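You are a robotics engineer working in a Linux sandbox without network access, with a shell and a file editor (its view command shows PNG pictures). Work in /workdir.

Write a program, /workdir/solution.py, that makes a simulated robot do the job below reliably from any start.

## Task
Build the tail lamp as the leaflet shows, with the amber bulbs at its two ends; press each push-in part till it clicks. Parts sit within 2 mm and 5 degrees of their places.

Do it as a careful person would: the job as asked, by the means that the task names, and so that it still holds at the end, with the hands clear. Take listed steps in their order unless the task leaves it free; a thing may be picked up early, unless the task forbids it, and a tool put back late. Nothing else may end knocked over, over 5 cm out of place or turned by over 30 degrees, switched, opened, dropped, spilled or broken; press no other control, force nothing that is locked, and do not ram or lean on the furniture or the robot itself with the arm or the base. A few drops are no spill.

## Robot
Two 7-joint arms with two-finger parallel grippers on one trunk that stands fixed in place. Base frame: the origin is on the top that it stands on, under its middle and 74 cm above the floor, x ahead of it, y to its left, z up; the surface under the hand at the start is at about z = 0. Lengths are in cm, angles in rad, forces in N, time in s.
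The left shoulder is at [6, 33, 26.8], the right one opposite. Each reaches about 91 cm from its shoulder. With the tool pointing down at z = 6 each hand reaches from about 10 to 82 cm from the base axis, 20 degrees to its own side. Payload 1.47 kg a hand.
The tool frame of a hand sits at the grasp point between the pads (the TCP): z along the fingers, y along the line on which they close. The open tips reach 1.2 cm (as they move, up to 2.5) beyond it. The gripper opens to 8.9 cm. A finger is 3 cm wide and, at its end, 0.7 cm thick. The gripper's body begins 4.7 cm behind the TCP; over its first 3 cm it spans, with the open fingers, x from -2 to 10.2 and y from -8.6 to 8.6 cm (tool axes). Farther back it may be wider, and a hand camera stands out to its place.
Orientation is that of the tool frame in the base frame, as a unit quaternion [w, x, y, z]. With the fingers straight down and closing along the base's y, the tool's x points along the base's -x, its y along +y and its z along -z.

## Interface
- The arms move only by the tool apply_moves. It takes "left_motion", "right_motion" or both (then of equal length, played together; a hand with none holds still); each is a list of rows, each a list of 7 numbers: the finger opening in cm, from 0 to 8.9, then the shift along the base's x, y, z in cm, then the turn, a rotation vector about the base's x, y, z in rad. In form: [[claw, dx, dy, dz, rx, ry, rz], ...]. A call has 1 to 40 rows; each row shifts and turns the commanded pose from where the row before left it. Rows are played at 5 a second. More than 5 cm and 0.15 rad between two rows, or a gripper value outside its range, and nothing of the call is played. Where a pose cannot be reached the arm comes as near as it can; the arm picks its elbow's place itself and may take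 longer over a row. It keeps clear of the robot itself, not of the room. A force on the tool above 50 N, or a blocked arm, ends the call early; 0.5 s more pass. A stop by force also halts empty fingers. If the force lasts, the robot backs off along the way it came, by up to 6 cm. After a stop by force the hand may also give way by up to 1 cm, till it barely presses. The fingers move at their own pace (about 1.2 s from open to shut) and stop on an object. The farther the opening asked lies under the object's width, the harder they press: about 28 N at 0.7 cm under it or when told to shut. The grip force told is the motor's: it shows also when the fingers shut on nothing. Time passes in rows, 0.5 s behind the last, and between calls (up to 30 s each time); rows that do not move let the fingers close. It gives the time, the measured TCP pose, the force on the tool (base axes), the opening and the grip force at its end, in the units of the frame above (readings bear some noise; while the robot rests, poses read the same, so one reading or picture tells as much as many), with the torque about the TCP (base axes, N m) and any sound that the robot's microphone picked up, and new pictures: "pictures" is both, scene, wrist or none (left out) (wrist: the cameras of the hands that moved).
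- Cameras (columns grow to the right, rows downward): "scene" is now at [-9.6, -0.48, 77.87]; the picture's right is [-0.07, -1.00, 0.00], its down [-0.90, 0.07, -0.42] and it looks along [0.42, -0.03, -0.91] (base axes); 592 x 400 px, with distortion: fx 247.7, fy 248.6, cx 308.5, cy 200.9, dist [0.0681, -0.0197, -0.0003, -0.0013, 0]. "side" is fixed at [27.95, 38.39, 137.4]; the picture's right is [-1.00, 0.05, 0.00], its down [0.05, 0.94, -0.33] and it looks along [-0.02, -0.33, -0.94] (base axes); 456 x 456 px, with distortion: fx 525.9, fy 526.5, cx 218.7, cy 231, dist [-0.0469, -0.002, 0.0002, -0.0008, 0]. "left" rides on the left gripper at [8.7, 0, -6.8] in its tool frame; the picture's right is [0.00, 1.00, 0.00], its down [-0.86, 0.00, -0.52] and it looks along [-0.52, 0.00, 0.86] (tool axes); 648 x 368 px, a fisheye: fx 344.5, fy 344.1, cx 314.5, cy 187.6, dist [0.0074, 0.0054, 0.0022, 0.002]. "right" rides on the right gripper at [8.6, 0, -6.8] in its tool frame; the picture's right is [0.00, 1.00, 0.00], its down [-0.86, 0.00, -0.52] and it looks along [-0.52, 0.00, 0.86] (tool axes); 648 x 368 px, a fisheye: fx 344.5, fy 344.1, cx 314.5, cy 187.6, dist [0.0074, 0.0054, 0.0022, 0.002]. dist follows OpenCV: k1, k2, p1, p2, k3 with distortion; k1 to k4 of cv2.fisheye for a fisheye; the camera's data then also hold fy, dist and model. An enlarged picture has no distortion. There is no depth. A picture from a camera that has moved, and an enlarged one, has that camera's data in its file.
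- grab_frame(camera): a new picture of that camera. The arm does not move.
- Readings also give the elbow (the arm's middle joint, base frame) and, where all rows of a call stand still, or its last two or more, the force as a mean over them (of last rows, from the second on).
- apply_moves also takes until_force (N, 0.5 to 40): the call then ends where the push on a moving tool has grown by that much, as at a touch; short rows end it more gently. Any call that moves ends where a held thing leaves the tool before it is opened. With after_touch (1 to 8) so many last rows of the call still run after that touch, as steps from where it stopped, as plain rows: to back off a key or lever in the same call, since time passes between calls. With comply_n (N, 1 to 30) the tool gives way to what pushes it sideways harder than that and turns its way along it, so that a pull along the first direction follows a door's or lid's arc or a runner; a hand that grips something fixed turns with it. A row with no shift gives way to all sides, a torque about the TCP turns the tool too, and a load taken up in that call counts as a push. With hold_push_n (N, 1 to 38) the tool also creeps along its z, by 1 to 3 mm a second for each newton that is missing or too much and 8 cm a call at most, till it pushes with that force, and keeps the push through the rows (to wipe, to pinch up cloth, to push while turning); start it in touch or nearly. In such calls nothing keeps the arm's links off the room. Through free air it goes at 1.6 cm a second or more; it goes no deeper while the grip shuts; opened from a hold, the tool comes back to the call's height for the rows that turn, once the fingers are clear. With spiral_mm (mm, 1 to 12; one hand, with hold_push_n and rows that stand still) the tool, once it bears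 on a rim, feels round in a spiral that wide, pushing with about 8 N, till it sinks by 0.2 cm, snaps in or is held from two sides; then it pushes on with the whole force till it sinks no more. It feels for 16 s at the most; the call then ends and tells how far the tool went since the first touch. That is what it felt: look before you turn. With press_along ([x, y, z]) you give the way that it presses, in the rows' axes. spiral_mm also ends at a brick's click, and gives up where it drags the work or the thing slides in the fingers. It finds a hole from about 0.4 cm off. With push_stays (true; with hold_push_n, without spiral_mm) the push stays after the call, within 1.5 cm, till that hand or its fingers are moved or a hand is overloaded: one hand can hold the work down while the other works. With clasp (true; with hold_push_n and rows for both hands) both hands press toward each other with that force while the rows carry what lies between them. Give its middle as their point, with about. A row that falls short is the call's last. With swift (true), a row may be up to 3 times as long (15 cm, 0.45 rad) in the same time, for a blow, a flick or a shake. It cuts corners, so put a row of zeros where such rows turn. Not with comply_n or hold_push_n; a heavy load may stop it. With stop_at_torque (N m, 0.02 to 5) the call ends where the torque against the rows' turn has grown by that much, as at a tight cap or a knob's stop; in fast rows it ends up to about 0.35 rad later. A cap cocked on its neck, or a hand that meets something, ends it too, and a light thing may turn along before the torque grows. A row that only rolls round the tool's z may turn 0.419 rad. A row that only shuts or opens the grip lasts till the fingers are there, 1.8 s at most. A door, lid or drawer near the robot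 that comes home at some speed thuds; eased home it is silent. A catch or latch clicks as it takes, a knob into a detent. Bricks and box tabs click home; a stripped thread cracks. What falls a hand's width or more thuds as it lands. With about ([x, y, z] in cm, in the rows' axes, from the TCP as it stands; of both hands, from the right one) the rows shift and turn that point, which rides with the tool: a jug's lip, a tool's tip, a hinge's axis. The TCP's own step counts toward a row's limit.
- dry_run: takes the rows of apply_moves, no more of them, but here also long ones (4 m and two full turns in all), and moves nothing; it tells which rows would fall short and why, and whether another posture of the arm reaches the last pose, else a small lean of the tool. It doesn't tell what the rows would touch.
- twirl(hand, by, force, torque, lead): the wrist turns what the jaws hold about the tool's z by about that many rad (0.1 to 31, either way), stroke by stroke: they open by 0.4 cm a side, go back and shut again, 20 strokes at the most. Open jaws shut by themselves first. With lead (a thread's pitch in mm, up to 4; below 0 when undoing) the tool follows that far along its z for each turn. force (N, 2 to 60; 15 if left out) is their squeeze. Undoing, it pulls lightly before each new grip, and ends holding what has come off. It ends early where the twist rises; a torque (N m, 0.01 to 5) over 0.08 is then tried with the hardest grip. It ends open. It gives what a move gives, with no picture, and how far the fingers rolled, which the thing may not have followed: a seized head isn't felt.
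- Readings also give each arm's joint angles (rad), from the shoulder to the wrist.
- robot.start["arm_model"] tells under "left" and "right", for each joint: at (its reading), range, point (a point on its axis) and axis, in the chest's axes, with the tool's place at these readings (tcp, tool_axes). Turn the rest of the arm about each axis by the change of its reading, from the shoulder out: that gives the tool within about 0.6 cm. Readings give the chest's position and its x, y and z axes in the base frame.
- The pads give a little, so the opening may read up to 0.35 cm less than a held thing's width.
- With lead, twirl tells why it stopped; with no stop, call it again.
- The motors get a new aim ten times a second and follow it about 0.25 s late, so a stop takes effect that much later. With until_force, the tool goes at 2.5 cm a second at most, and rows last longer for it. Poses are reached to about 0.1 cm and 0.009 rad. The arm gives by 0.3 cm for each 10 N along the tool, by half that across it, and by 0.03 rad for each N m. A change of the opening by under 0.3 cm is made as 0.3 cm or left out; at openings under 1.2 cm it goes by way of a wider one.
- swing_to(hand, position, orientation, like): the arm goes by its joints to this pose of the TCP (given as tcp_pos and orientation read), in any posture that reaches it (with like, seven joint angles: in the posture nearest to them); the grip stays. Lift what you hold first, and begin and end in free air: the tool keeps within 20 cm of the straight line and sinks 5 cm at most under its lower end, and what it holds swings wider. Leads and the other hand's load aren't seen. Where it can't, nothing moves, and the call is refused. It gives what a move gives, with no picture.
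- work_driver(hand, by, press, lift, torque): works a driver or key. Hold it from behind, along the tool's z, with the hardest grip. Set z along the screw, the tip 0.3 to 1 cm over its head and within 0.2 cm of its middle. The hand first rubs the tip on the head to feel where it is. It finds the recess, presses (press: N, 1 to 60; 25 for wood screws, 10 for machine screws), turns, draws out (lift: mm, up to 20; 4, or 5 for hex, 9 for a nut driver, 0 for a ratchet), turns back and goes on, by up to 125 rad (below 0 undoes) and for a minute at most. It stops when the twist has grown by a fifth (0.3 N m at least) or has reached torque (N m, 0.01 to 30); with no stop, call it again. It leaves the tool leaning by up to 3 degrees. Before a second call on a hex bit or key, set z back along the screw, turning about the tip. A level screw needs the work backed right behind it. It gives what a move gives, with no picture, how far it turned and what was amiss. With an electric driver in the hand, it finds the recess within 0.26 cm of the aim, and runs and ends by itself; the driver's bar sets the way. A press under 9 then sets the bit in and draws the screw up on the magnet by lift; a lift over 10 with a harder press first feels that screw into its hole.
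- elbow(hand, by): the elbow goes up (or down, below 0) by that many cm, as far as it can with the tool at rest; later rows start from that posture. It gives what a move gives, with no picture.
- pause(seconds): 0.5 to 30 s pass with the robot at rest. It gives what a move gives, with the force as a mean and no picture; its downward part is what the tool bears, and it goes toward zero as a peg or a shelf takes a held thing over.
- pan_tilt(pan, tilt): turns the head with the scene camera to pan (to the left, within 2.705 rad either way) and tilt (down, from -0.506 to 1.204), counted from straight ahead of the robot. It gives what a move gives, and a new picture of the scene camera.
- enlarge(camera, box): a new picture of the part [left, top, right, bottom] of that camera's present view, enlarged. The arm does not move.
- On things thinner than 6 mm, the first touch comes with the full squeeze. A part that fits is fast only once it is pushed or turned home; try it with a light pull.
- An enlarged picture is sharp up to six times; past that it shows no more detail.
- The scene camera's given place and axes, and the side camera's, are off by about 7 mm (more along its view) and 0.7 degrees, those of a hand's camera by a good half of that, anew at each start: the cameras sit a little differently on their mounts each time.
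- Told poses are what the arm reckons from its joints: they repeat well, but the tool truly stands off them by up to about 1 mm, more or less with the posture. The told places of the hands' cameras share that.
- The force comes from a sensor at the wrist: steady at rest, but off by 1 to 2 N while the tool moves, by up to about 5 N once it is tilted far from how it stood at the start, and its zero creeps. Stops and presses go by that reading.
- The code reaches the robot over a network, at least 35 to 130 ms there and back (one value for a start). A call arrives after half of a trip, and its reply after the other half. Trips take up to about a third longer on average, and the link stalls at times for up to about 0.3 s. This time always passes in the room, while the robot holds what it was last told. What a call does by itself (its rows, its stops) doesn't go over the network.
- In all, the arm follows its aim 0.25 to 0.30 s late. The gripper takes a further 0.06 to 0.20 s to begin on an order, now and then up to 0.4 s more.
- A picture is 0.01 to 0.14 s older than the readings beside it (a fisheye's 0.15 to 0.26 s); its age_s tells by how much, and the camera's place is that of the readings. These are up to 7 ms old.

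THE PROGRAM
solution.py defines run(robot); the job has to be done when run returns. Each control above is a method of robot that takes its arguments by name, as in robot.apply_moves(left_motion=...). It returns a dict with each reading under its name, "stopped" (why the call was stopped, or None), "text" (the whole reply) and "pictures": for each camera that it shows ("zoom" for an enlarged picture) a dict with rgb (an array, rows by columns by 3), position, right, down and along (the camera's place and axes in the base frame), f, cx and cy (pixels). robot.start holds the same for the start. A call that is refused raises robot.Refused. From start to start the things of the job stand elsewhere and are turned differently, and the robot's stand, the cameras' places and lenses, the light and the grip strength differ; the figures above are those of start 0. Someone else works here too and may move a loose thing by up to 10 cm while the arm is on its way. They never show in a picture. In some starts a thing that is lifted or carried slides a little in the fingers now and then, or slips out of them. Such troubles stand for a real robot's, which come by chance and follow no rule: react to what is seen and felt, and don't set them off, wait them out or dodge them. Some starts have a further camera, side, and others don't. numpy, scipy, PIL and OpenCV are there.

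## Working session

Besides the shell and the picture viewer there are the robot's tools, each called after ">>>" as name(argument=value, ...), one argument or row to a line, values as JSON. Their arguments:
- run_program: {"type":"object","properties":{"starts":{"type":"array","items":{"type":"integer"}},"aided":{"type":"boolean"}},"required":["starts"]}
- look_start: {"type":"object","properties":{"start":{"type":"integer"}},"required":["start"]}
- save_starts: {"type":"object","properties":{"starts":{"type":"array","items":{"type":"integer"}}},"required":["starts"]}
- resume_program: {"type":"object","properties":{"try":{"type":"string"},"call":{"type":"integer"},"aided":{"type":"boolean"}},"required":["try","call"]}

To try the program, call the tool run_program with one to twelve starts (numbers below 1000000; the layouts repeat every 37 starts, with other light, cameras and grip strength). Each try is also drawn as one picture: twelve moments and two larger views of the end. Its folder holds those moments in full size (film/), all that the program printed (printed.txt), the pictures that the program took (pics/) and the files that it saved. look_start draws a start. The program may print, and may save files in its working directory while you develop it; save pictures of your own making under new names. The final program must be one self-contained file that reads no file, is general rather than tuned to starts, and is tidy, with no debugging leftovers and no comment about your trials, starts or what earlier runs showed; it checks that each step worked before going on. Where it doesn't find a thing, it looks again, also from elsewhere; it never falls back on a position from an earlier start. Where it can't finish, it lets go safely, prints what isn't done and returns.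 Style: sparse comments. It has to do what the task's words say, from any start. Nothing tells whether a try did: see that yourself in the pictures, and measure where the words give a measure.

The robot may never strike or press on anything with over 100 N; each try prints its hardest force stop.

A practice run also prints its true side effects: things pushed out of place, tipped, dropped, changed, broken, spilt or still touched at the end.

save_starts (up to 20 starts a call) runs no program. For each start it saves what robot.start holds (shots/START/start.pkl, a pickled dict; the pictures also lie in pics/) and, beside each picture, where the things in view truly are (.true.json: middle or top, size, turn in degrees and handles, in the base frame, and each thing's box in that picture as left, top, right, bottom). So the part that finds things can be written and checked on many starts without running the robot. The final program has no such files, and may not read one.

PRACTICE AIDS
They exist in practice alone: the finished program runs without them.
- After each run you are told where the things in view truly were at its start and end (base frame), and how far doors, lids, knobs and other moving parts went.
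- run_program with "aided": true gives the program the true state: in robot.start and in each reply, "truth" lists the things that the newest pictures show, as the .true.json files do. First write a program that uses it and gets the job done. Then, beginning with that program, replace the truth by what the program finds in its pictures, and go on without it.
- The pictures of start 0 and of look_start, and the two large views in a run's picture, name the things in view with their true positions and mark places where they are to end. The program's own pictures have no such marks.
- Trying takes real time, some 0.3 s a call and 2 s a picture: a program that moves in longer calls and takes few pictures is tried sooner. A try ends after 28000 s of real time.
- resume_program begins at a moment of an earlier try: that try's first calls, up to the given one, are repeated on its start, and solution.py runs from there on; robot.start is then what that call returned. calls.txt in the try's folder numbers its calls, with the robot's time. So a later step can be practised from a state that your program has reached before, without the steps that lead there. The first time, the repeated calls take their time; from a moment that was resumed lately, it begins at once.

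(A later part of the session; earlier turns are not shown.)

>>> run_program(
  starts=[240,245,246,247,248,249,250,251,252,253,254,255],
)

```text
start 240: the program ran to its end; ended at 1667 s after 800 calls; force stops 0; side effects: none; picture: runs/040_start240/film.png
truly, at the start (base frame, cm): tail lamp housing middle [35.5, 2.2, 1.9], turned -88.0 degrees; reflector cup middle [47.8, 38.2, 1.8], turned -90.0 degrees; reflector cup middle [49.7, 25.7, 1.8], turned 114.0 degrees; reflector cup middle [40.8, 38.2, 1.8], turned -90.0 degrees; reflector cup middle [40.8, 31.2, 1.8], turned -90.0 degrees; steel collar middle [35.4, 31.3, 2.0], turned 165.0 degrees; steel collar middle [47.4, 33.2, 2.0], turned -169.0 degrees; amber bulb middle [24.5, 26.8, 2.8], turned 15.0 degrees; clear bulb middle [35.2, 41.6, 2.8], turned 158.0 degrees; clear bulb middle [35.7, 37.3, 2.8], turned 23.0 degrees; amber bulb middle [31.7, 21.8, 2.8], turned -114.0 degrees; small plate bulb middle [38.9, 25.0, 2.1], turned 89.0 degrees; red lens middle [52.6, -34.5, 3.1], turned -140.0 degrees; indicator lens middle [38.1, -23.6, 3.2], turned 19.0 degrees; indicator lens middle [39.1, -32.2, 3.2], turned -97.0 degrees; small plate lens middle [22.1, -24.1, 1.3], turned -67.0 degrees
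truly, at the end (base frame, cm): tail lamp housing middle [35.5, 2.2, 1.9], turned -88.0 degrees; reflector cup middle [35.7, -0.5, 3.7], turned 48.0 degrees; reflector cup middle [35.1, 11.4, 3.7], turned 147.0 degrees; reflector cup middle [35.9, -7.1, 3.7], turned 103.0 degrees; reflector cup middle [35.4, 4.9, 3.7], turned 114.0 degrees; steel collar middle [36.2, -12.1, 2.7], turned -55.0 degrees; steel collar middle [34.9, 16.4, 2.7], turned 168.0 degrees; amber bulb middle [35.9, -7.1, 4.8], turned 93.0 degrees; clear bulb middle [35.7, -0.6, 4.8], turned 93.0 degrees; clear bulb middle [35.4, 4.9, 4.8], turned 93.0 degrees; amber bulb middle [35.1, 11.5, 4.8], turned -88.0 degrees; small plate bulb middle [30.2, 1.9, 4.1], turned 94.0 degrees; red lens middle [35.5, 2.2, 5.1], turned 93.0 degrees; indicator lens middle [35.1, 11.5, 5.1], turned 92.0 degrees; indicator lens middle [35.9, -7.1, 5.1], turned -88.0 degrees; small plate lens middle [30.2, 1.9, 4.4], turned 92.0 degrees
The tail lamp is built.

start 245: the program ran to its end; ended at 1882 s after 924 calls; force stops 0; side effects: none; picture: runs/040_start245/film.png
truly, at the start (base frame, cm): tail lamp housing middle [24.6, 1.7, 1.9], turned -169.0 degrees; reflector cup middle [37.8, 43.2, 1.8], turned -90.0 degrees; reflector cup middle [41.5, 31.9, 1.8], turned 161.0 degrees; reflector cup middle [30.8, 43.2, 1.8], turned -90.0 degrees; reflector cup middle [30.8, 36.2, 1.8], turned -90.0 degrees; steel collar middle [36.4, 28.1, 2.0], turned -2.0 degrees; steel collar middle [35.2, 24.6, 1.1], turned 74.0 degrees; amber bulb middle [22.0, 33.4, 2.8], turned 125.0 degrees; clear bulb middle [23.8, 43.7, 3.0], turned -90.0 degrees; clear bulb middle [27.3, 38.6, 1.9],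 turned 93.0 degrees; amber bulb middle [21.5, 25.8, 2.8], turned -42.0 degrees; small plate bulb middle [28.1, 26.2, 2.1], turned -25.0 degrees; red lens middle [39.4, -21.2, 3.2], turned -90.0 degrees; indicator lens middle [29.5, -22.0, 3.2], turned -57.0 degrees; indicator lens middle [34.5, -36.6, 3.0], turned -121.0 degrees; small plate lens middle [17.0, -38.7, 1.3], turned -18.0 degrees
truly, at the end (base frame, cm): tail lamp housing middle [24.6, 1.7, 1.9], turned -169.0 degrees; reflector cup middle [27.3, 2.2, 3.7], turned 31.0 degrees; reflector cup middle [33.8, 3.5, 3.7], turned 37.0 degrees; reflector cup middle [22.0, 1.2, 3.7], turned -110.0 degrees; reflector cup middle [15.5, 0.0, 3.7], turned -68.0 degrees; steel collar middle [38.7, 4.4, 2.7], turned 43.0 degrees; steel collar middle [10.6, -0.9, 2.7], turned -1.0 degrees; amber bulb middle [33.8, 3.4, 4.8], turned -168.0 degrees; clear bulb middle [27.3, 2.2, 4.8], turned 10.0 degrees; clear bulb middle [21.9, 1.2, 4.8], turned 12.0 degrees; amber bulb middle [15.5, 0.0, 4.8], turned 12.0 degrees; small plate bulb middle [23.7, 6.9, 4.1], turned -169.0 degrees; red lens middle [24.6, 1.7, 5.1], turned 11.0 degrees; indicator lens middle [15.5, 0.0, 5.1], turned 11.0 degrees; indicator lens middle [33.8, 3.4, 5.1], turned -169.0 degrees; small plate lens middle [23.7, 6.9, 4.4], turned -169.0 degrees
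Trying again: the grommet cannot be fitted as it is held.
Trying again: the grommet cannot be fitted as it is held.
Trying again: the grommet cannot be fitted as it is held.
Trying again: the grommet cannot be fitted as it is held.
The tail lamp is built.

start 246: the program ran to its end; ended at 1792 s after 921 calls; force stops 0; side effects: none; picture: runs/040_start246/film.png
truly, at the start (base frame, cm): tail lamp housing middle [33.9, -0.4, 1.9], turned 145.0 degrees; reflector cup middle [52.7, 38.6, 1.5], turned -70.0 degrees; reflector cup middle [38.9, 43.3, 1.4], turned 67.0 degrees; reflector cup middle [47.8, 23.2, 1.8], turned 56.0 degrees; reflector cup middle [40.8, 31.2, 1.8], turned -90.0 degrees; steel collar middle [46.0, 39.0, 2.0], turned 21.0 degrees; steel collar middle [46.2, 34.2, 2.0], turned -7.0 degrees; amber bulb middle [23.4, 26.4, 1.9], turned 103.0 degrees; clear bulb middle [32.2, 41.6, 2.8], turned 42.0 degrees; clear bulb middle [32.0, 32.9, 2.8], turned 169.0 degrees; amber bulb middle [26.5, 20.6, 2.8], turned -47.0 degrees; small plate bulb middle [40.1, 20.3, 2.1], turned -152.0 degrees; red lens middle [40.7, -32.3, 3.2], turned -4.0 degrees; indicator lens middle [40.9, -24.7, 3.2], turned -93.0 degrees; indicator lens middle [39.6, -41.3, 3.2], turned 105.0 degrees; small plate lens middle [51.4, -42.0, 2.5], turned -16.0 degrees
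truly, at the end (base frame, cm): tail lamp housing middle [33.9, -0.4, 1.9], turned 145.0 degrees; reflector cup middle [26.3, 5.0, 3.7], turned -104.0 degrees; reflector cup middle [36.2, -2.0, 3.7], turned 3.0 degrees; reflector cup middle [41.6, -5.8, 3.7], turned -170.0 degrees; reflector cup middle [31.7, 1.1, 3.7], turned -90.0 degrees; steel collar middle [45.6, -8.7, 2.7], turned 112.0 degrees; steel collar middle [22.3, 7.8, 2.7], turned -47.0 degrees; amber bulb middle [26.3, 4.9, 4.8], turned 145.0 degrees; clear bulb middle [36.2, -2.0, 4.8], turned 145.0 degrees; clear bulb middle [31.7, 1.1, 4.8], turned -35.0 degrees; amber bulb middle [41.5, -5.8, 4.8], turned -32.0 degrees; small plate bulb middle [37.0, 3.9, 4.1], turned -35.0 degrees; red lens middle [33.9, -0.4, 5.1], turned -35.0 degrees; indicator lens middle [26.3, 4.9, 5.1], turned 145.0 degrees; indicator lens middle [41.5, -5.8, 5.1], turned 145.0 degrees; small plate lens middle [37.0, 3.9, 4.4], turned 145.0 degrees
Trying again: the fingers missed the steel collar.
Trying again: the steel collar slipped out.
The tail lamp is built.

start 247: the program ran to its end; ended at 1482 s after 771 calls; force stops 0; side effects: none; picture: runs/040_start247/film.png
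truly, at the start (base frame, cm): tail lamp housing middle [27.9, -4.0, 1.9], turned 26.0 degrees; reflector cup middle [43.7, 36.7, 1.8], turned -158.0 degrees; reflector cup middle [31.2, 15.3, 1.8], turned 8.0 degrees; reflector cup middle [35.8, 33.2, 1.8], turned -90.0 degrees; reflector cup middle [35.8, 26.2, 1.8], turned -90.0 degrees; steel collar middle [40.4, 16.6, 2.0], turned 41.0 degrees; steel collar middle [19.1, 21.9, 2.0], turned 6.0 degrees; amber bulb middle [28.8, 23.7, 3.0], turned -90.0 degrees; clear bulb middle [28.8, 33.7, 3.0], turned -90.0 degrees; clear bulb middle [32.6, 30.0, 1.9], turned 116.0 degrees; amber bulb middle [32.7, 20.7, 2.8], turned 76.0 degrees; small plate bulb middle [46.1, 16.3, 2.1], turned 70.0 degrees; red lens middle [42.2, -32.4, 3.2], turned -86.0 degrees; indicator lens middle [28.8, -28.7, 3.2], turned -84.0 degrees; indicator lens middle [31.1, -37.8, 3.2], turned -25.0 degrees; small plate lens middle [46.7, -45.8, 2.5], turned -71.0 degrees
truly, at the end (base frame, cm): tail lamp housing middle [27.9, -4.0, 1.9], turned 26.0 degrees; reflector cup middle [25.5, -5.2, 3.7], turned 11.0 degrees; reflector cup middle [19.6, -8.2, 3.7], turned 127.0 degrees; reflector cup middle [36.2, 0.2, 3.7], turned 125.0 degrees; reflector cup middle [30.4, -2.8, 3.7], turned 159.0 degrees; steel collar middle [15.1, -10.4, 2.7], turned 121.0 degrees; steel collar middle [40.7, 2.4, 2.7], turned 90.0 degrees; amber bulb middle [19.6, -8.1, 4.8], turned 27.0 degrees; clear bulb middle [25.4, -5.2, 4.8], turned -153.0 degrees; clear bulb middle [30.4, -2.7, 4.8], turned 26.0 degrees; amber bulb middle [36.2, 0.2, 4.8], turned 26.0 degrees; small plate bulb middle [30.3, -8.7, 4.1], turned -153.0 degrees; red lens middle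 [27.9, -4.0, 5.1], turned 26.0 degrees; indicator lens middle [19.6, -8.1, 5.1], turned 27.0 degrees; indicator lens middle [36.2, 0.2, 5.1], turned -153.0 degrees; small plate lens middle [30.3, -8.7, 4.4], turned -154.0 degrees
Trying again: the fingers missed the steel collar.
The tail lamp is built.

start 248: the program ran to its end; ended at 1472 s after 788 calls; force stops 0; side effects: none; picture: runs/040_start248/film.png
truly, at the start (base frame, cm): tail lamp housing middle [26.7, 9.0, 1.9], turned -29.0 degrees; reflector cup middle [42.8, 48.2, 1.8], turned -90.0 degrees; reflector cup middle [47.6, 39.2, 1.5], turned -159.0 degrees; reflector cup middle [35.8, 48.2, 1.8], turned -90.0 degrees; reflector cup middle [27.7, 29.0, 1.4], turned -6.0 degrees; steel collar middle [47.4, 32.7, 1.1], turned 143.0 degrees; steel collar middle [39.7, 29.1, 0.6], turned 136.0 degrees; amber bulb middle [28.8, 38.7, 3.0], turned -90.0 degrees; clear bulb middle [27.1, 51.0, 2.8], turned -47.0 degrees; clear bulb middle [26.8, 43.0, 2.8], turned 67.0 degrees; amber bulb middle [32.6, 22.1, 1.0], turned -177.0 degrees; small plate bulb middle [37.2, 33.4, 2.1], turned 19.0 degrees; red lens middle [42.4, -18.0, 3.2], turned -83.0 degrees; indicator lens middle [41.7, -30.7, 3.2], turned 121.0 degrees; indicator lens middle [30.3, -28.8, 3.2], turned -108.0 degrees; small plate lens middle [20.8, -24.5, 2.5], turned 92.0 degrees
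truly, at the end (base frame, cm): tail lamp housing middle [26.7, 9.0, 1.9], turned -29.0 degrees; reflector cup middle [18.6, 13.5, 3.7], turned -46.0 degrees; reflector cup middle [29.1, 7.6, 3.7], turned 5.0 degrees; reflector cup middle [24.3, 10.3, 3.7], turned 158.0 degrees; reflector cup middle [34.8, 4.5, 3.7], turned -156.0 degrees; steel collar middle [14.2, 16.0, 2.7], turned -51.0 degrees; steel collar middle [39.2, 2.1, 2.7], turned -3.0 degrees; amber bulb middle [18.6, 13.5, 4.8], turned 151.0 degrees; clear bulb middle [29.1, 7.7, 4.8], turned 151.0 degrees; clear bulb middle [24.3, 10.3, 4.8], turned -29.0 degrees; amber bulb middle [34.8, 4.5, 4.8], turned 151.0 degrees; small plate bulb middle [24.1, 4.4, 4.1], turned -30.0 degrees; red lens middle [26.7, 9.0, 5.1], turned 151.0 degrees; indicator lens middle [18.6, 13.5, 5.1], turned 151.0 degrees; indicator lens middle [34.8, 4.5, 5.1], turned -29.0 degrees; small plate lens middle [24.1, 4.4, 4.4], turned -29.0 degrees
The tail lamp is built.

start 249: the program ran to its end; ended at 1720 s after 860 calls; force stops 0; side effects: none; picture: runs/040_start249/film.png
truly, at the start (base frame, cm): tail lamp housing middle [31.2, 1.1, 1.9], turned 47.0 degrees; reflector cup middle [48.8, 37.9, 1.8], turned -90.0 degrees; reflector cup middle [48.5, 27.9, 1.8], turned -155.0 degrees; reflector cup middle [41.8, 37.9, 1.8], turned -90.0 degrees; reflector cup middle [41.7, 30.9, 1.8], turned -90.0 degrees; steel collar middle [33.1, 43.1, 0.6], turned -110.0 degrees; steel collar middle [25.5, 25.9, 2.0], turned 40.0 degrees; amber bulb middle [32.8, 28.3, 2.8], turned 42.0 degrees; clear bulb middle [34.8, 38.5, 3.0], turned -90.0 degrees; clear bulb middle [34.7, 33.5, 3.0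], turned -90.0 degrees; amber bulb middle [40.6, 25.3, 2.8], turned -80.0 degrees; small plate bulb middle [45.7, 20.7, 2.1], turned 66.0 degrees; red lens middle [52.0, -35.5, 3.2], turned 11.0 degrees; indicator lens middle [40.1, -25.8, 3.2], turned -96.0 degrees; indicator lens middle [39.1, -34.5, 3.2], turned -96.0 degrees; small plate lens middle [37.2, -42.7, 2.5], turned 34.0 degrees
truly, at the end (base frame, cm): tail lamp housing middle [31.2, 1.1, 1.9], turned 47.0 degrees; reflector cup middle [33.1, 3.2, 3.7], turned -76.0 degrees; reflector cup middle [24.9, -5.6, 3.7], turned -137.0 degrees; reflector cup middle [37.6, 7.9, 3.7], turned 178.0 degrees; reflector cup middle [29.4, -0.9, 3.7], turned 89.0 degrees; steel collar middle [41.0, 11.6, 2.7], turned 130.0 degrees; steel collar middle [21.4, -9.3, 2.7], turned -90.0 degrees; amber bulb middle [24.9, -5.7, 4.8], turned -132.0 degrees; clear bulb middle [33.1, 3.1, 4.8], turned -133.0 degrees; clear bulb middle [29.3, -0.9, 4.8], turned -132.0 degrees; amber bulb middle [37.5, 7.9, 4.8], turned -132.0 degrees; small plate bulb middle [35.1, -2.5, 4.1], turned 46.0 degrees; red lens middle [31.2, 1.1, 5.1], turned -133.0 degrees; indicator lens middle [24.9, -5.7, 5.1], turned -133.0 degrees; indicator lens middle [37.5, 7.9, 5.1], turned 47.0 degrees; small plate lens middle [35.1, -2.5, 4.4], turned -133.0 degrees
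Trying again: the fingers missed the amber bulb.
The tail lamp is built.

start 250: the program ran to its end; ended at 1502 s after 745 calls; force stops 0; side effects: none; picture: runs/040_start250/film.png
truly, at the start (base frame, cm): tail lamp housing middle [35.1, 0.9, 1.9], turned 158.0 degrees; reflector cup middle [52.6, 40.0, 1.5], turned -154.0 degrees; reflector cup middle [48.1, 24.9, 1.8], turned 78.0 degrees; reflector cup middle [40.8, 38.2, 1.8], turned -90.0 degrees; reflector cup middle [40.8, 31.2, 1.8], turned -90.0 degrees; steel collar middle [41.9, 20.8, 2.0], turned 152.0 degrees; steel collar middle [25.2, 22.1, 2.0], turned -33.0 degrees; amber bulb middle [35.6, 29.6, 2.8], turned -36.0 degrees; clear bulb middle [33.8, 38.7, 3.0], turned -90.0 degrees; clear bulb middle [33.8, 33.7, 3.0], turned -90.0 degrees; amber bulb middle [30.3, 16.4, 1.0], turned 2.0 degrees; small plate bulb middle [40.8, 23.7, 2.3], turned -90.0 degrees; red lens middle [51.9, -20.7, 2.9], turned 91.0 degrees; indicator lens middle [31.6, -24.5, 3.2], turned 75.0 degrees; indicator lens middle [40.3, -36.8, 3.2], turned 22.0 degrees; small plate lens middle [47.3, -31.2, 2.5], turned 79.0 degrees
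truly, at the end (base frame, cm): tail lamp housing middle [35.1, 0.9, 1.9], turned 158.0 degrees; reflector cup middle [32.5, 1.9, 3.7], turned 179.0 degrees; reflector cup middle [43.7, -2.7, 3.7], turned -87.0 degrees; reflector cup middle [26.5, 4.4, 3.7], turned -110.0 degrees; reflector cup middle [37.7, -0.2, 3.7], turned -48.0 degrees; steel collar middle [48.3, -4.6, 2.7], turned 159.0 degrees; steel collar middle [21.8, 6.3, 2.7], turned 98.0 degrees; amber bulb middle [43.7, -2.7, 4.8], turned -22.0 degrees; clear bulb middle [32.5, 1.9, 4.8], turned -22.0 degrees; clear bulb middle [37.6, -0.2, 4.8], turned -22.0 degrees; amber bulb middle [26.5, 4.4, 4.8], turned -22.0 degrees; small plate bulb middle [37.1, 5.8, 4.1], turned 159.0 degrees; red lens middle [35.1, 0.9, 5.1], turned 158.0 degrees; indicator lens middle [43.7, -2.7, 5.1], turned 158.0 degrees; indicator lens middle [26.5, 4.4, 5.1], turned 158.0 degrees; small plate lens middle [37.1, 5.8, 4.4], turned 157.0 degrees
The tail lamp is built.

start 251: the program ran to its end; ended at 1572 s after 800 calls; force stops 0; side effects: none; picture: runs/040_start251/film.png
truly, at the start (base frame, cm): tail lamp housing middle [31.8, 8.0, 1.9], turned -6.0 degrees; reflector cup middle [49.8, 53.0, 1.5], turned 78.0 degrees; reflector cup middle [51.7, 30.4, 1.5], turned 37.0 degrees; reflector cup middle [39.5, 52.1, 1.8], turned -172.0 degrees; reflector cup middle [45.3, 43.7, 1.8], turned 74.0 degrees; steel collar middle [24.3, 31.4, 2.0], turned 8.0 degrees; steel collar middle [38.0, 44.1, 2.0], turned -100.0 degrees; amber bulb middle [29.6, 37.2, 2.8], turned -77.0 degrees; clear bulb middle [33.8, 48.7, 3.0], turned -90.0 degrees; clear bulb middle [32.0, 43.3, 2.8],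 turned -91.0 degrees; amber bulb middle [32.0, 27.0, 1.0], turned -2.0 degrees; small plate bulb middle [38.5, 30.6, 2.1], turned -8.0 degrees; red lens middle [52.5, -20.3, 3.0], turned -102.0 degrees; indicator lens middle [37.2, -33.4, 3.0], turned 147.0 degrees; indicator lens middle [36.1, -16.1, 3.2], turned 71.0 degrees; small plate lens middle [35.4, -23.7, 2.5], turned -4.0 degrees
truly, at the end (base frame, cm): tail lamp housing middle [31.8, 8.0, 1.9], turned -6.0 degrees; reflector cup middle [41.0, 7.0, 3.7], turned 133.0 degrees; reflector cup middle [34.5, 7.7, 3.7], turned -125.0 degrees; reflector cup middle [29.1, 8.2, 3.7], turned 95.0 degrees; reflector cup middle [22.5, 8.9, 3.7], turned -6.0 degrees; steel collar middle [17.6, 9.4, 2.7], turned -175.0 degrees; steel collar middle [46.0, 6.6, 2.7], turned 155.0 degrees; amber bulb middle [22.5, 8.9, 4.8], turned 176.0 degrees; clear bulb middle [34.5, 7.7, 4.8], turned 174.0 degrees; clear bulb middle [29.1, 8.3, 4.8], turned 178.0 degrees; amber bulb middle [41.0, 7.1, 4.8], turned 175.0 degrees; small plate bulb middle [31.3, 2.7, 4.1], turned 172.0 degrees; red lens middle [31.8, 8.0, 5.1], turned 174.0 degrees; indicator lens middle [22.5, 8.9, 5.1], turned -5.0 degrees; indicator lens middle [41.0, 7.1, 5.1], turned -5.0 degrees; small plate lens middle [31.3, 2.7, 4.4], turned 174.0 degrees
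Trying again: the hand met something on its way down.
The tail lamp is built.

start 252: the program ran to its end; ended at 1427 s after 746 calls; force stops 0; side effects: none; picture: runs/040_start252/film.png
truly, at the start (base frame, cm): tail lamp housing middle [35.2, 11.4, 1.9], turned -87.0 degrees; reflector cup middle [23.0, 36.7, 1.4], turned 105.0 degrees; reflector cup middle [48.1, 40.5, 1.8], turned -92.0 degrees; reflector cup middle [39.5, 45.6, 1.8], turned 73.0 degrees; reflector cup middle [51.4, 29.6, 1.5], turned -43.0 degrees; steel collar middle [44.1, 35.9, 2.0], turned 38.0 degrees; steel collar middle [37.4, 31.1, 2.0], turned 29.0 degrees; amber bulb middle [34.0, 38.6, 3.0], turned -92.0 degrees; clear bulb middle [32.2, 49.4, 2.8], turned -141.0 degrees; clear bulb middle [34.2, 43.6, 3.0], turned -92.0 degrees; amber bulb middle [33.8, 33.6, 3.0], turned -92.0 degrees; small plate bulb middle [39.5, 36.5, 2.1], turned 36.0 degrees; red lens middle [52.5, -17.4, 3.2], turned 12.0 degrees; indicator lens middle [40.0, -16.1, 3.2], turned -87.0 degrees; indicator lens middle [40.7, -27.3, 3.2], turned 96.0 degrees; small plate lens middle [51.9, -30.6, 2.5], turned -49.0 degrees
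truly, at the end (base frame, cm): tail lamp housing middle [35.2, 11.4, 1.9], turned -87.0 degrees; reflector cup middle [35.0, 14.1, 3.7], turned -38.0 degrees; reflector cup middle [35.4, 8.6, 3.7], turned -133.0 degrees; reflector cup middle [34.7, 20.7, 3.7], turned 163.0 degrees; reflector cup middle [35.8, 2.1, 3.7], turned -110.0 degrees; steel collar middle [36.1, -2.9, 2.7], turned -10.0 degrees; steel collar middle [34.4, 25.6, 2.7], turned 154.0 degrees; amber bulb middle [35.8, 2.1, 4.8], turned 93.0 degrees; clear bulb middle [35.4, 8.6, 4.8], turned -88.0 degrees; clear bulb middle [35.1, 14.1, 4.8], turned 94.0 degrees; amber bulb middle [34.7, 20.7, 4.8], turned 91.0 degrees; small plate bulb middle [29.9, 11.1, 4.1], turned 95.0 degrees; red lens middle [35.2, 11.4, 5.1], turned -87.0 degrees; indicator lens middle [35.8, 2.1, 5.1], turned 94.0 degrees; indicator lens middle [34.7, 20.7, 5.1], turned -87.0 degrees; small plate lens middle [29.9, 11.1, 4.4], turned 93.0 degrees
Trying again: the fingers missed the grommet.
The tail lamp is built.

start 253: the program ran to its end; ended at 1768 s after 939 calls; force stops 0; side effects: none; picture: runs/040_start253/film.png
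truly, at the start (base frame, cm): tail lamp housing middle [32.7, -5.6, 1.9], turned -9.0 degrees; reflector cup middle [37.8, 25.0, 1.8], turned -75.0 degrees; reflector cup middle [44.9, 28.1, 1.8], turned -90.0 degrees; reflector cup middle [34.9, 37.6, 1.8], turned 135.0 degrees; reflector cup middle [45.7, 19.7, 1.8], turned 158.0 degrees; steel collar middle [26.3, 17.6, 2.0], turned 109.0 degrees; steel collar middle [28.4, 22.5, 2.0], turned -3.0 degrees; amber bulb middle [30.8, 25.7, 3.0], turned -90.0 degrees; clear bulb middle [28.4, 35.5, 2.8], turned -83.0 degrees; clear bulb middle [30.9, 30.7, 3.0], turned -90.0 degrees; amber bulb middle [21.5, 23.1, 2.8], turned 154.0 degrees; small plate bulb middle [37.3, 17.7, 2.1], turned -10.0 degrees; red lens middle [46.9, -36.1, 2.9], turned -89.0 degrees; indicator lens middle [31.4, -26.0, 3.2], turned 71.0 degrees; indicator lens middle [28.7, -42.5, 3.2], turned -112.0 degrees; small plate lens middle [44.2, -46.8, 2.2], turned 113.0 degrees
truly, at the end (base frame, cm): tail lamp housing middle [32.7, -5.6, 1.9], turned -9.0 degrees; reflector cup middle [23.6, -4.2, 3.7], turned -112.0 degrees; reflector cup middle [41.9, -7.2, 3.7], turned -95.0 degrees; reflector cup middle [35.5, -6.1, 3.7], turned 100.0 degrees; reflector cup middle [30.1, -5.2, 3.7], turned -149.0 degrees; steel collar middle [46.9, -7.9, 2.7], turned 138.0 degrees; steel collar middle [18.6, -3.4, 2.7], turned -172.0 degrees; amber bulb middle [23.5, -4.2, 4.8], turned -9.0 degrees; clear bulb middle [30.0, -5.2, 4.8], turned -10.0 degrees; clear bulb middle [35.4, -6.1, 4.8], turned 174.0 degrees; amber bulb middle [41.9, -7.1, 4.8], turned -10.0 degrees; small plate bulb middle [31.9, -10.9, 4.1], turned 172.0 degrees; red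 lens middle [32.7, -5.6, 5.1], turned -9.0 degrees; indicator lens middle [23.5, -4.2, 5.1], turned -9.0 degrees; indicator lens middle [41.9, -7.1, 5.1], turned 171.0 degrees; small plate lens middle [31.9, -10.9, 4.4], turned -9.0 degrees
Trying again: the fingers missed the reflector cup.
The tail lamp is built.

start 254: the program ran to its end; ended at 1563 s after 793 calls; force stops 0; side effects: none; picture: runs/040_start254/film.png
truly, at the start (base frame, cm): tail lamp housing middle [41.5, 9.2, 1.9], turned -104.0 degrees; reflector cup middle [50.5, 42.5, 1.8], turned -177.0 degrees; reflector cup middle [48.9, 35.3, 1.8], turned -55.0 degrees; reflector cup middle [40.8, 48.2, 1.8], turned -90.0 degrees; reflector cup middle [25.5, 29.3, 1.5], turned 14.0 degrees; steel collar middle [46.3, 29.2, 1.1], turned 111.0 degrees; steel collar middle [51.3, 51.4, 2.0], turned 174.0 degrees; amber bulb middle [33.8, 38.7, 3.0], turned -90.0 degrees; clear bulb middle [33.8, 48.7, 3.0], turned -90.0 degrees; clear bulb middle [33.8, 43.7, 3.0], turned -90.0 degrees; amber bulb middle [33.8, 33.7, 3.0], turned -90.0 degrees; small plate bulb middle [40.7, 31.6, 2.1], turned 154.0 degrees; red lens middle [50.9, -19.2, 3.2], turned 5.0 degrees; indicator lens middle [30.4, -13.4, 3.2], turned 162.0 degrees; indicator lens middle [39.6, -31.1, 3.2], turned -159.0 degrees; small plate lens middle [53.2, -28.8, 2.2], turned -39.0 degrees
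truly, at the end (base frame, cm): tail lamp housing middle [41.5, 9.2, 1.9], turned -104.0 degrees; reflector cup middle [42.2, 11.9, 3.7], turned -111.0 degrees; reflector cup middle [43.8, 18.2, 3.7], turned -82.0 degrees; reflector cup middle [40.9, 6.5, 3.7], turned 118.0 degrees; reflector cup middle [39.2, 0.2, 3.7], turned 166.0 degrees; steel collar middle [37.9, -4.7, 2.7], turned 110.0 degrees; steel collar middle [45.1, 23.0, 2.7], turned 134.0 degrees; amber bulb middle [39.2, 0.2, 4.8], turned 76.0 degrees; clear bulb middle [40.8, 6.5, 4.8], turned -104.0 degrees; clear bulb middle [42.2, 11.9, 4.8], turned -105.0 degrees; amber bulb middle [43.8, 18.2, 4.8], turned 76.0 degrees; small plate bulb middle [36.4, 10.5, 4.1], turned -104.0 degrees; red lens middle [41.5, 9.2, 5.1], turned -104.0 degrees; indicator lens middle [43.8, 18.2, 5.1], turned 76.0 degrees; indicator lens middle [39.2, 0.2, 5.1], turned 75.0 degrees; small plate lens middle [36.4, 10.5, 4.4], turned 76.0 degrees
Trying again: the fingers missed the grommet.
The tail lamp is built.

start 255: the program ran to its end; ended at 1530 s after 759 calls; force stops 0; side effects: none; picture: runs/040_start255/film.png
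truly, at the start (base frame, cm): tail lamp housing middle [34.9, 4.4, 1.9], turned -166.0 degrees; reflector cup middle [47.8, 38.2, 1.8], turned -90.0 degrees; reflector cup middle [47.8, 31.2, 1.8], turned -90.0 degrees; reflector cup middle [40.8, 38.2, 1.8], turned -90.0 degrees; reflector cup middle [40.8, 31.2, 1.8], turned -90.0 degrees; steel collar middle [27.2, 25.9, 2.0], turned 76.0 degrees; steel collar middle [47.2, 23.3, 2.0], turned -82.0 degrees; amber bulb middle [33.8, 28.7, 3.0], turned -90.0 degrees; clear bulb middle [33.8, 38.7, 3.0], turned -90.0 degrees; clear bulb middle [33.8, 33.7, 3.0], turned -90.0 degrees; amber bulb middle [25.5, 17.1, 1.0], turned 14.0 degrees; small plate bulb middle [42.2, 19.2, 1.2], turned -85.0 degrees; red lens middle [50.5, -30.6, 3.2], turned 0.0 degrees; indicator lens middle [48.3, -22.3, 3.2], turned 173.0 degrees; indicator lens middle [37.1, -31.8, 3.2], turned -140.0 degrees; small plate lens middle [50.5, -39.3, 2.5], turned -171.0 degrees
truly, at the end (base frame, cm): tail lamp housing middle [34.9, 4.4, 1.9], turned -166.0 degrees; reflector cup middle [32.3, 3.7, 3.7], turned 176.0 degrees; reflector cup middle [37.6, 5.1, 3.7], turned 170.0 degrees; reflector cup middle [25.9, 2.1, 3.7], turned -61.0 degrees; reflector cup middle [44.0, 6.6, 3.7], turned -21.0 degrees; steel collar middle [48.8, 7.8, 2.7], turned 0.0 degrees; steel collar middle [21.0, 0.9, 2.7], turned 90.0 degrees; amber bulb middle [44.0, 6.6, 4.8], turned 14.0 degrees; clear bulb middle [32.3, 3.7, 4.8], turned -166.0 degrees; clear bulb middle [37.6, 5.0, 4.8], turned -167.0 degrees; amber bulb middle [25.9, 2.1, 4.8], turned 14.0 degrees; small plate bulb middle [33.7, 9.5, 4.1], turned 15.0 degrees; red lens middle [34.9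, 4.4, 5.1], turned -166.0 degrees; indicator lens middle [44.0, 6.6, 5.1], turned 14.0 degrees; indicator lens middle [25.9, 2.1, 5.1], turned 14.0 degrees; small plate lens middle [33.7, 9.5, 4.4], turned 14.0 degrees
The tail lamp is built.
```

```bash
cd /workdir && cp solution.py /tmp/final40.py && cp -r src /tmp/bak40 && cat dev/endcheck.py && python dev/endcheck.py 40 2>&1 | tail -3
```

```text
# endcheck.py run: how each part was confirmed, and a montage of the ends
import sys,glob,re,cv2,numpy as np,os
ims=[]
for d in sorted(glob.glob(f'/workdir/runs/{int(sys.argv[1]):03d}_start*'),key=lambda d:int(d.split('start')[1])):
    s=d.split('start')[1]
    if os.path.exists(d+'/log.txt'):
        t=open(d+'/log.txt').read(); out=[]; snd=''
        for blk in t.split('> work_on ')[1:]:
            snd+=''.join(x[0] for x in re.findall(r'HEARD.*?(snap|pop|click|thud|crack)',blk))
            if '< work_on  = True' in blk: out.append(blk.split(' {')[0].split()[-1][:2]+':'+(snd or '-')); snd=''
        print(s,' '.join(out[4:]))
    im=cv2.imread(sorted(glob.glob(d+'/film/*'))[-1])[110:300,190:460]
    im=cv2.resize((255*(im/255.)**.7).astype(np.uint8),None,fx=1.6,fy=1.6,interpolation=cv2.INTER_CUBIC); cv2.putText(im,s,(5,20),0,.7,(0,255,255),2); ims.append(im)
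while len(ims)%3: ims.append(0*ims[0])
cv2.imwrite('/workdir/pics/m.png',np.vstack([np.hstack(ims[i:i+3]) for i in range(0,len(ims),3)]))
```

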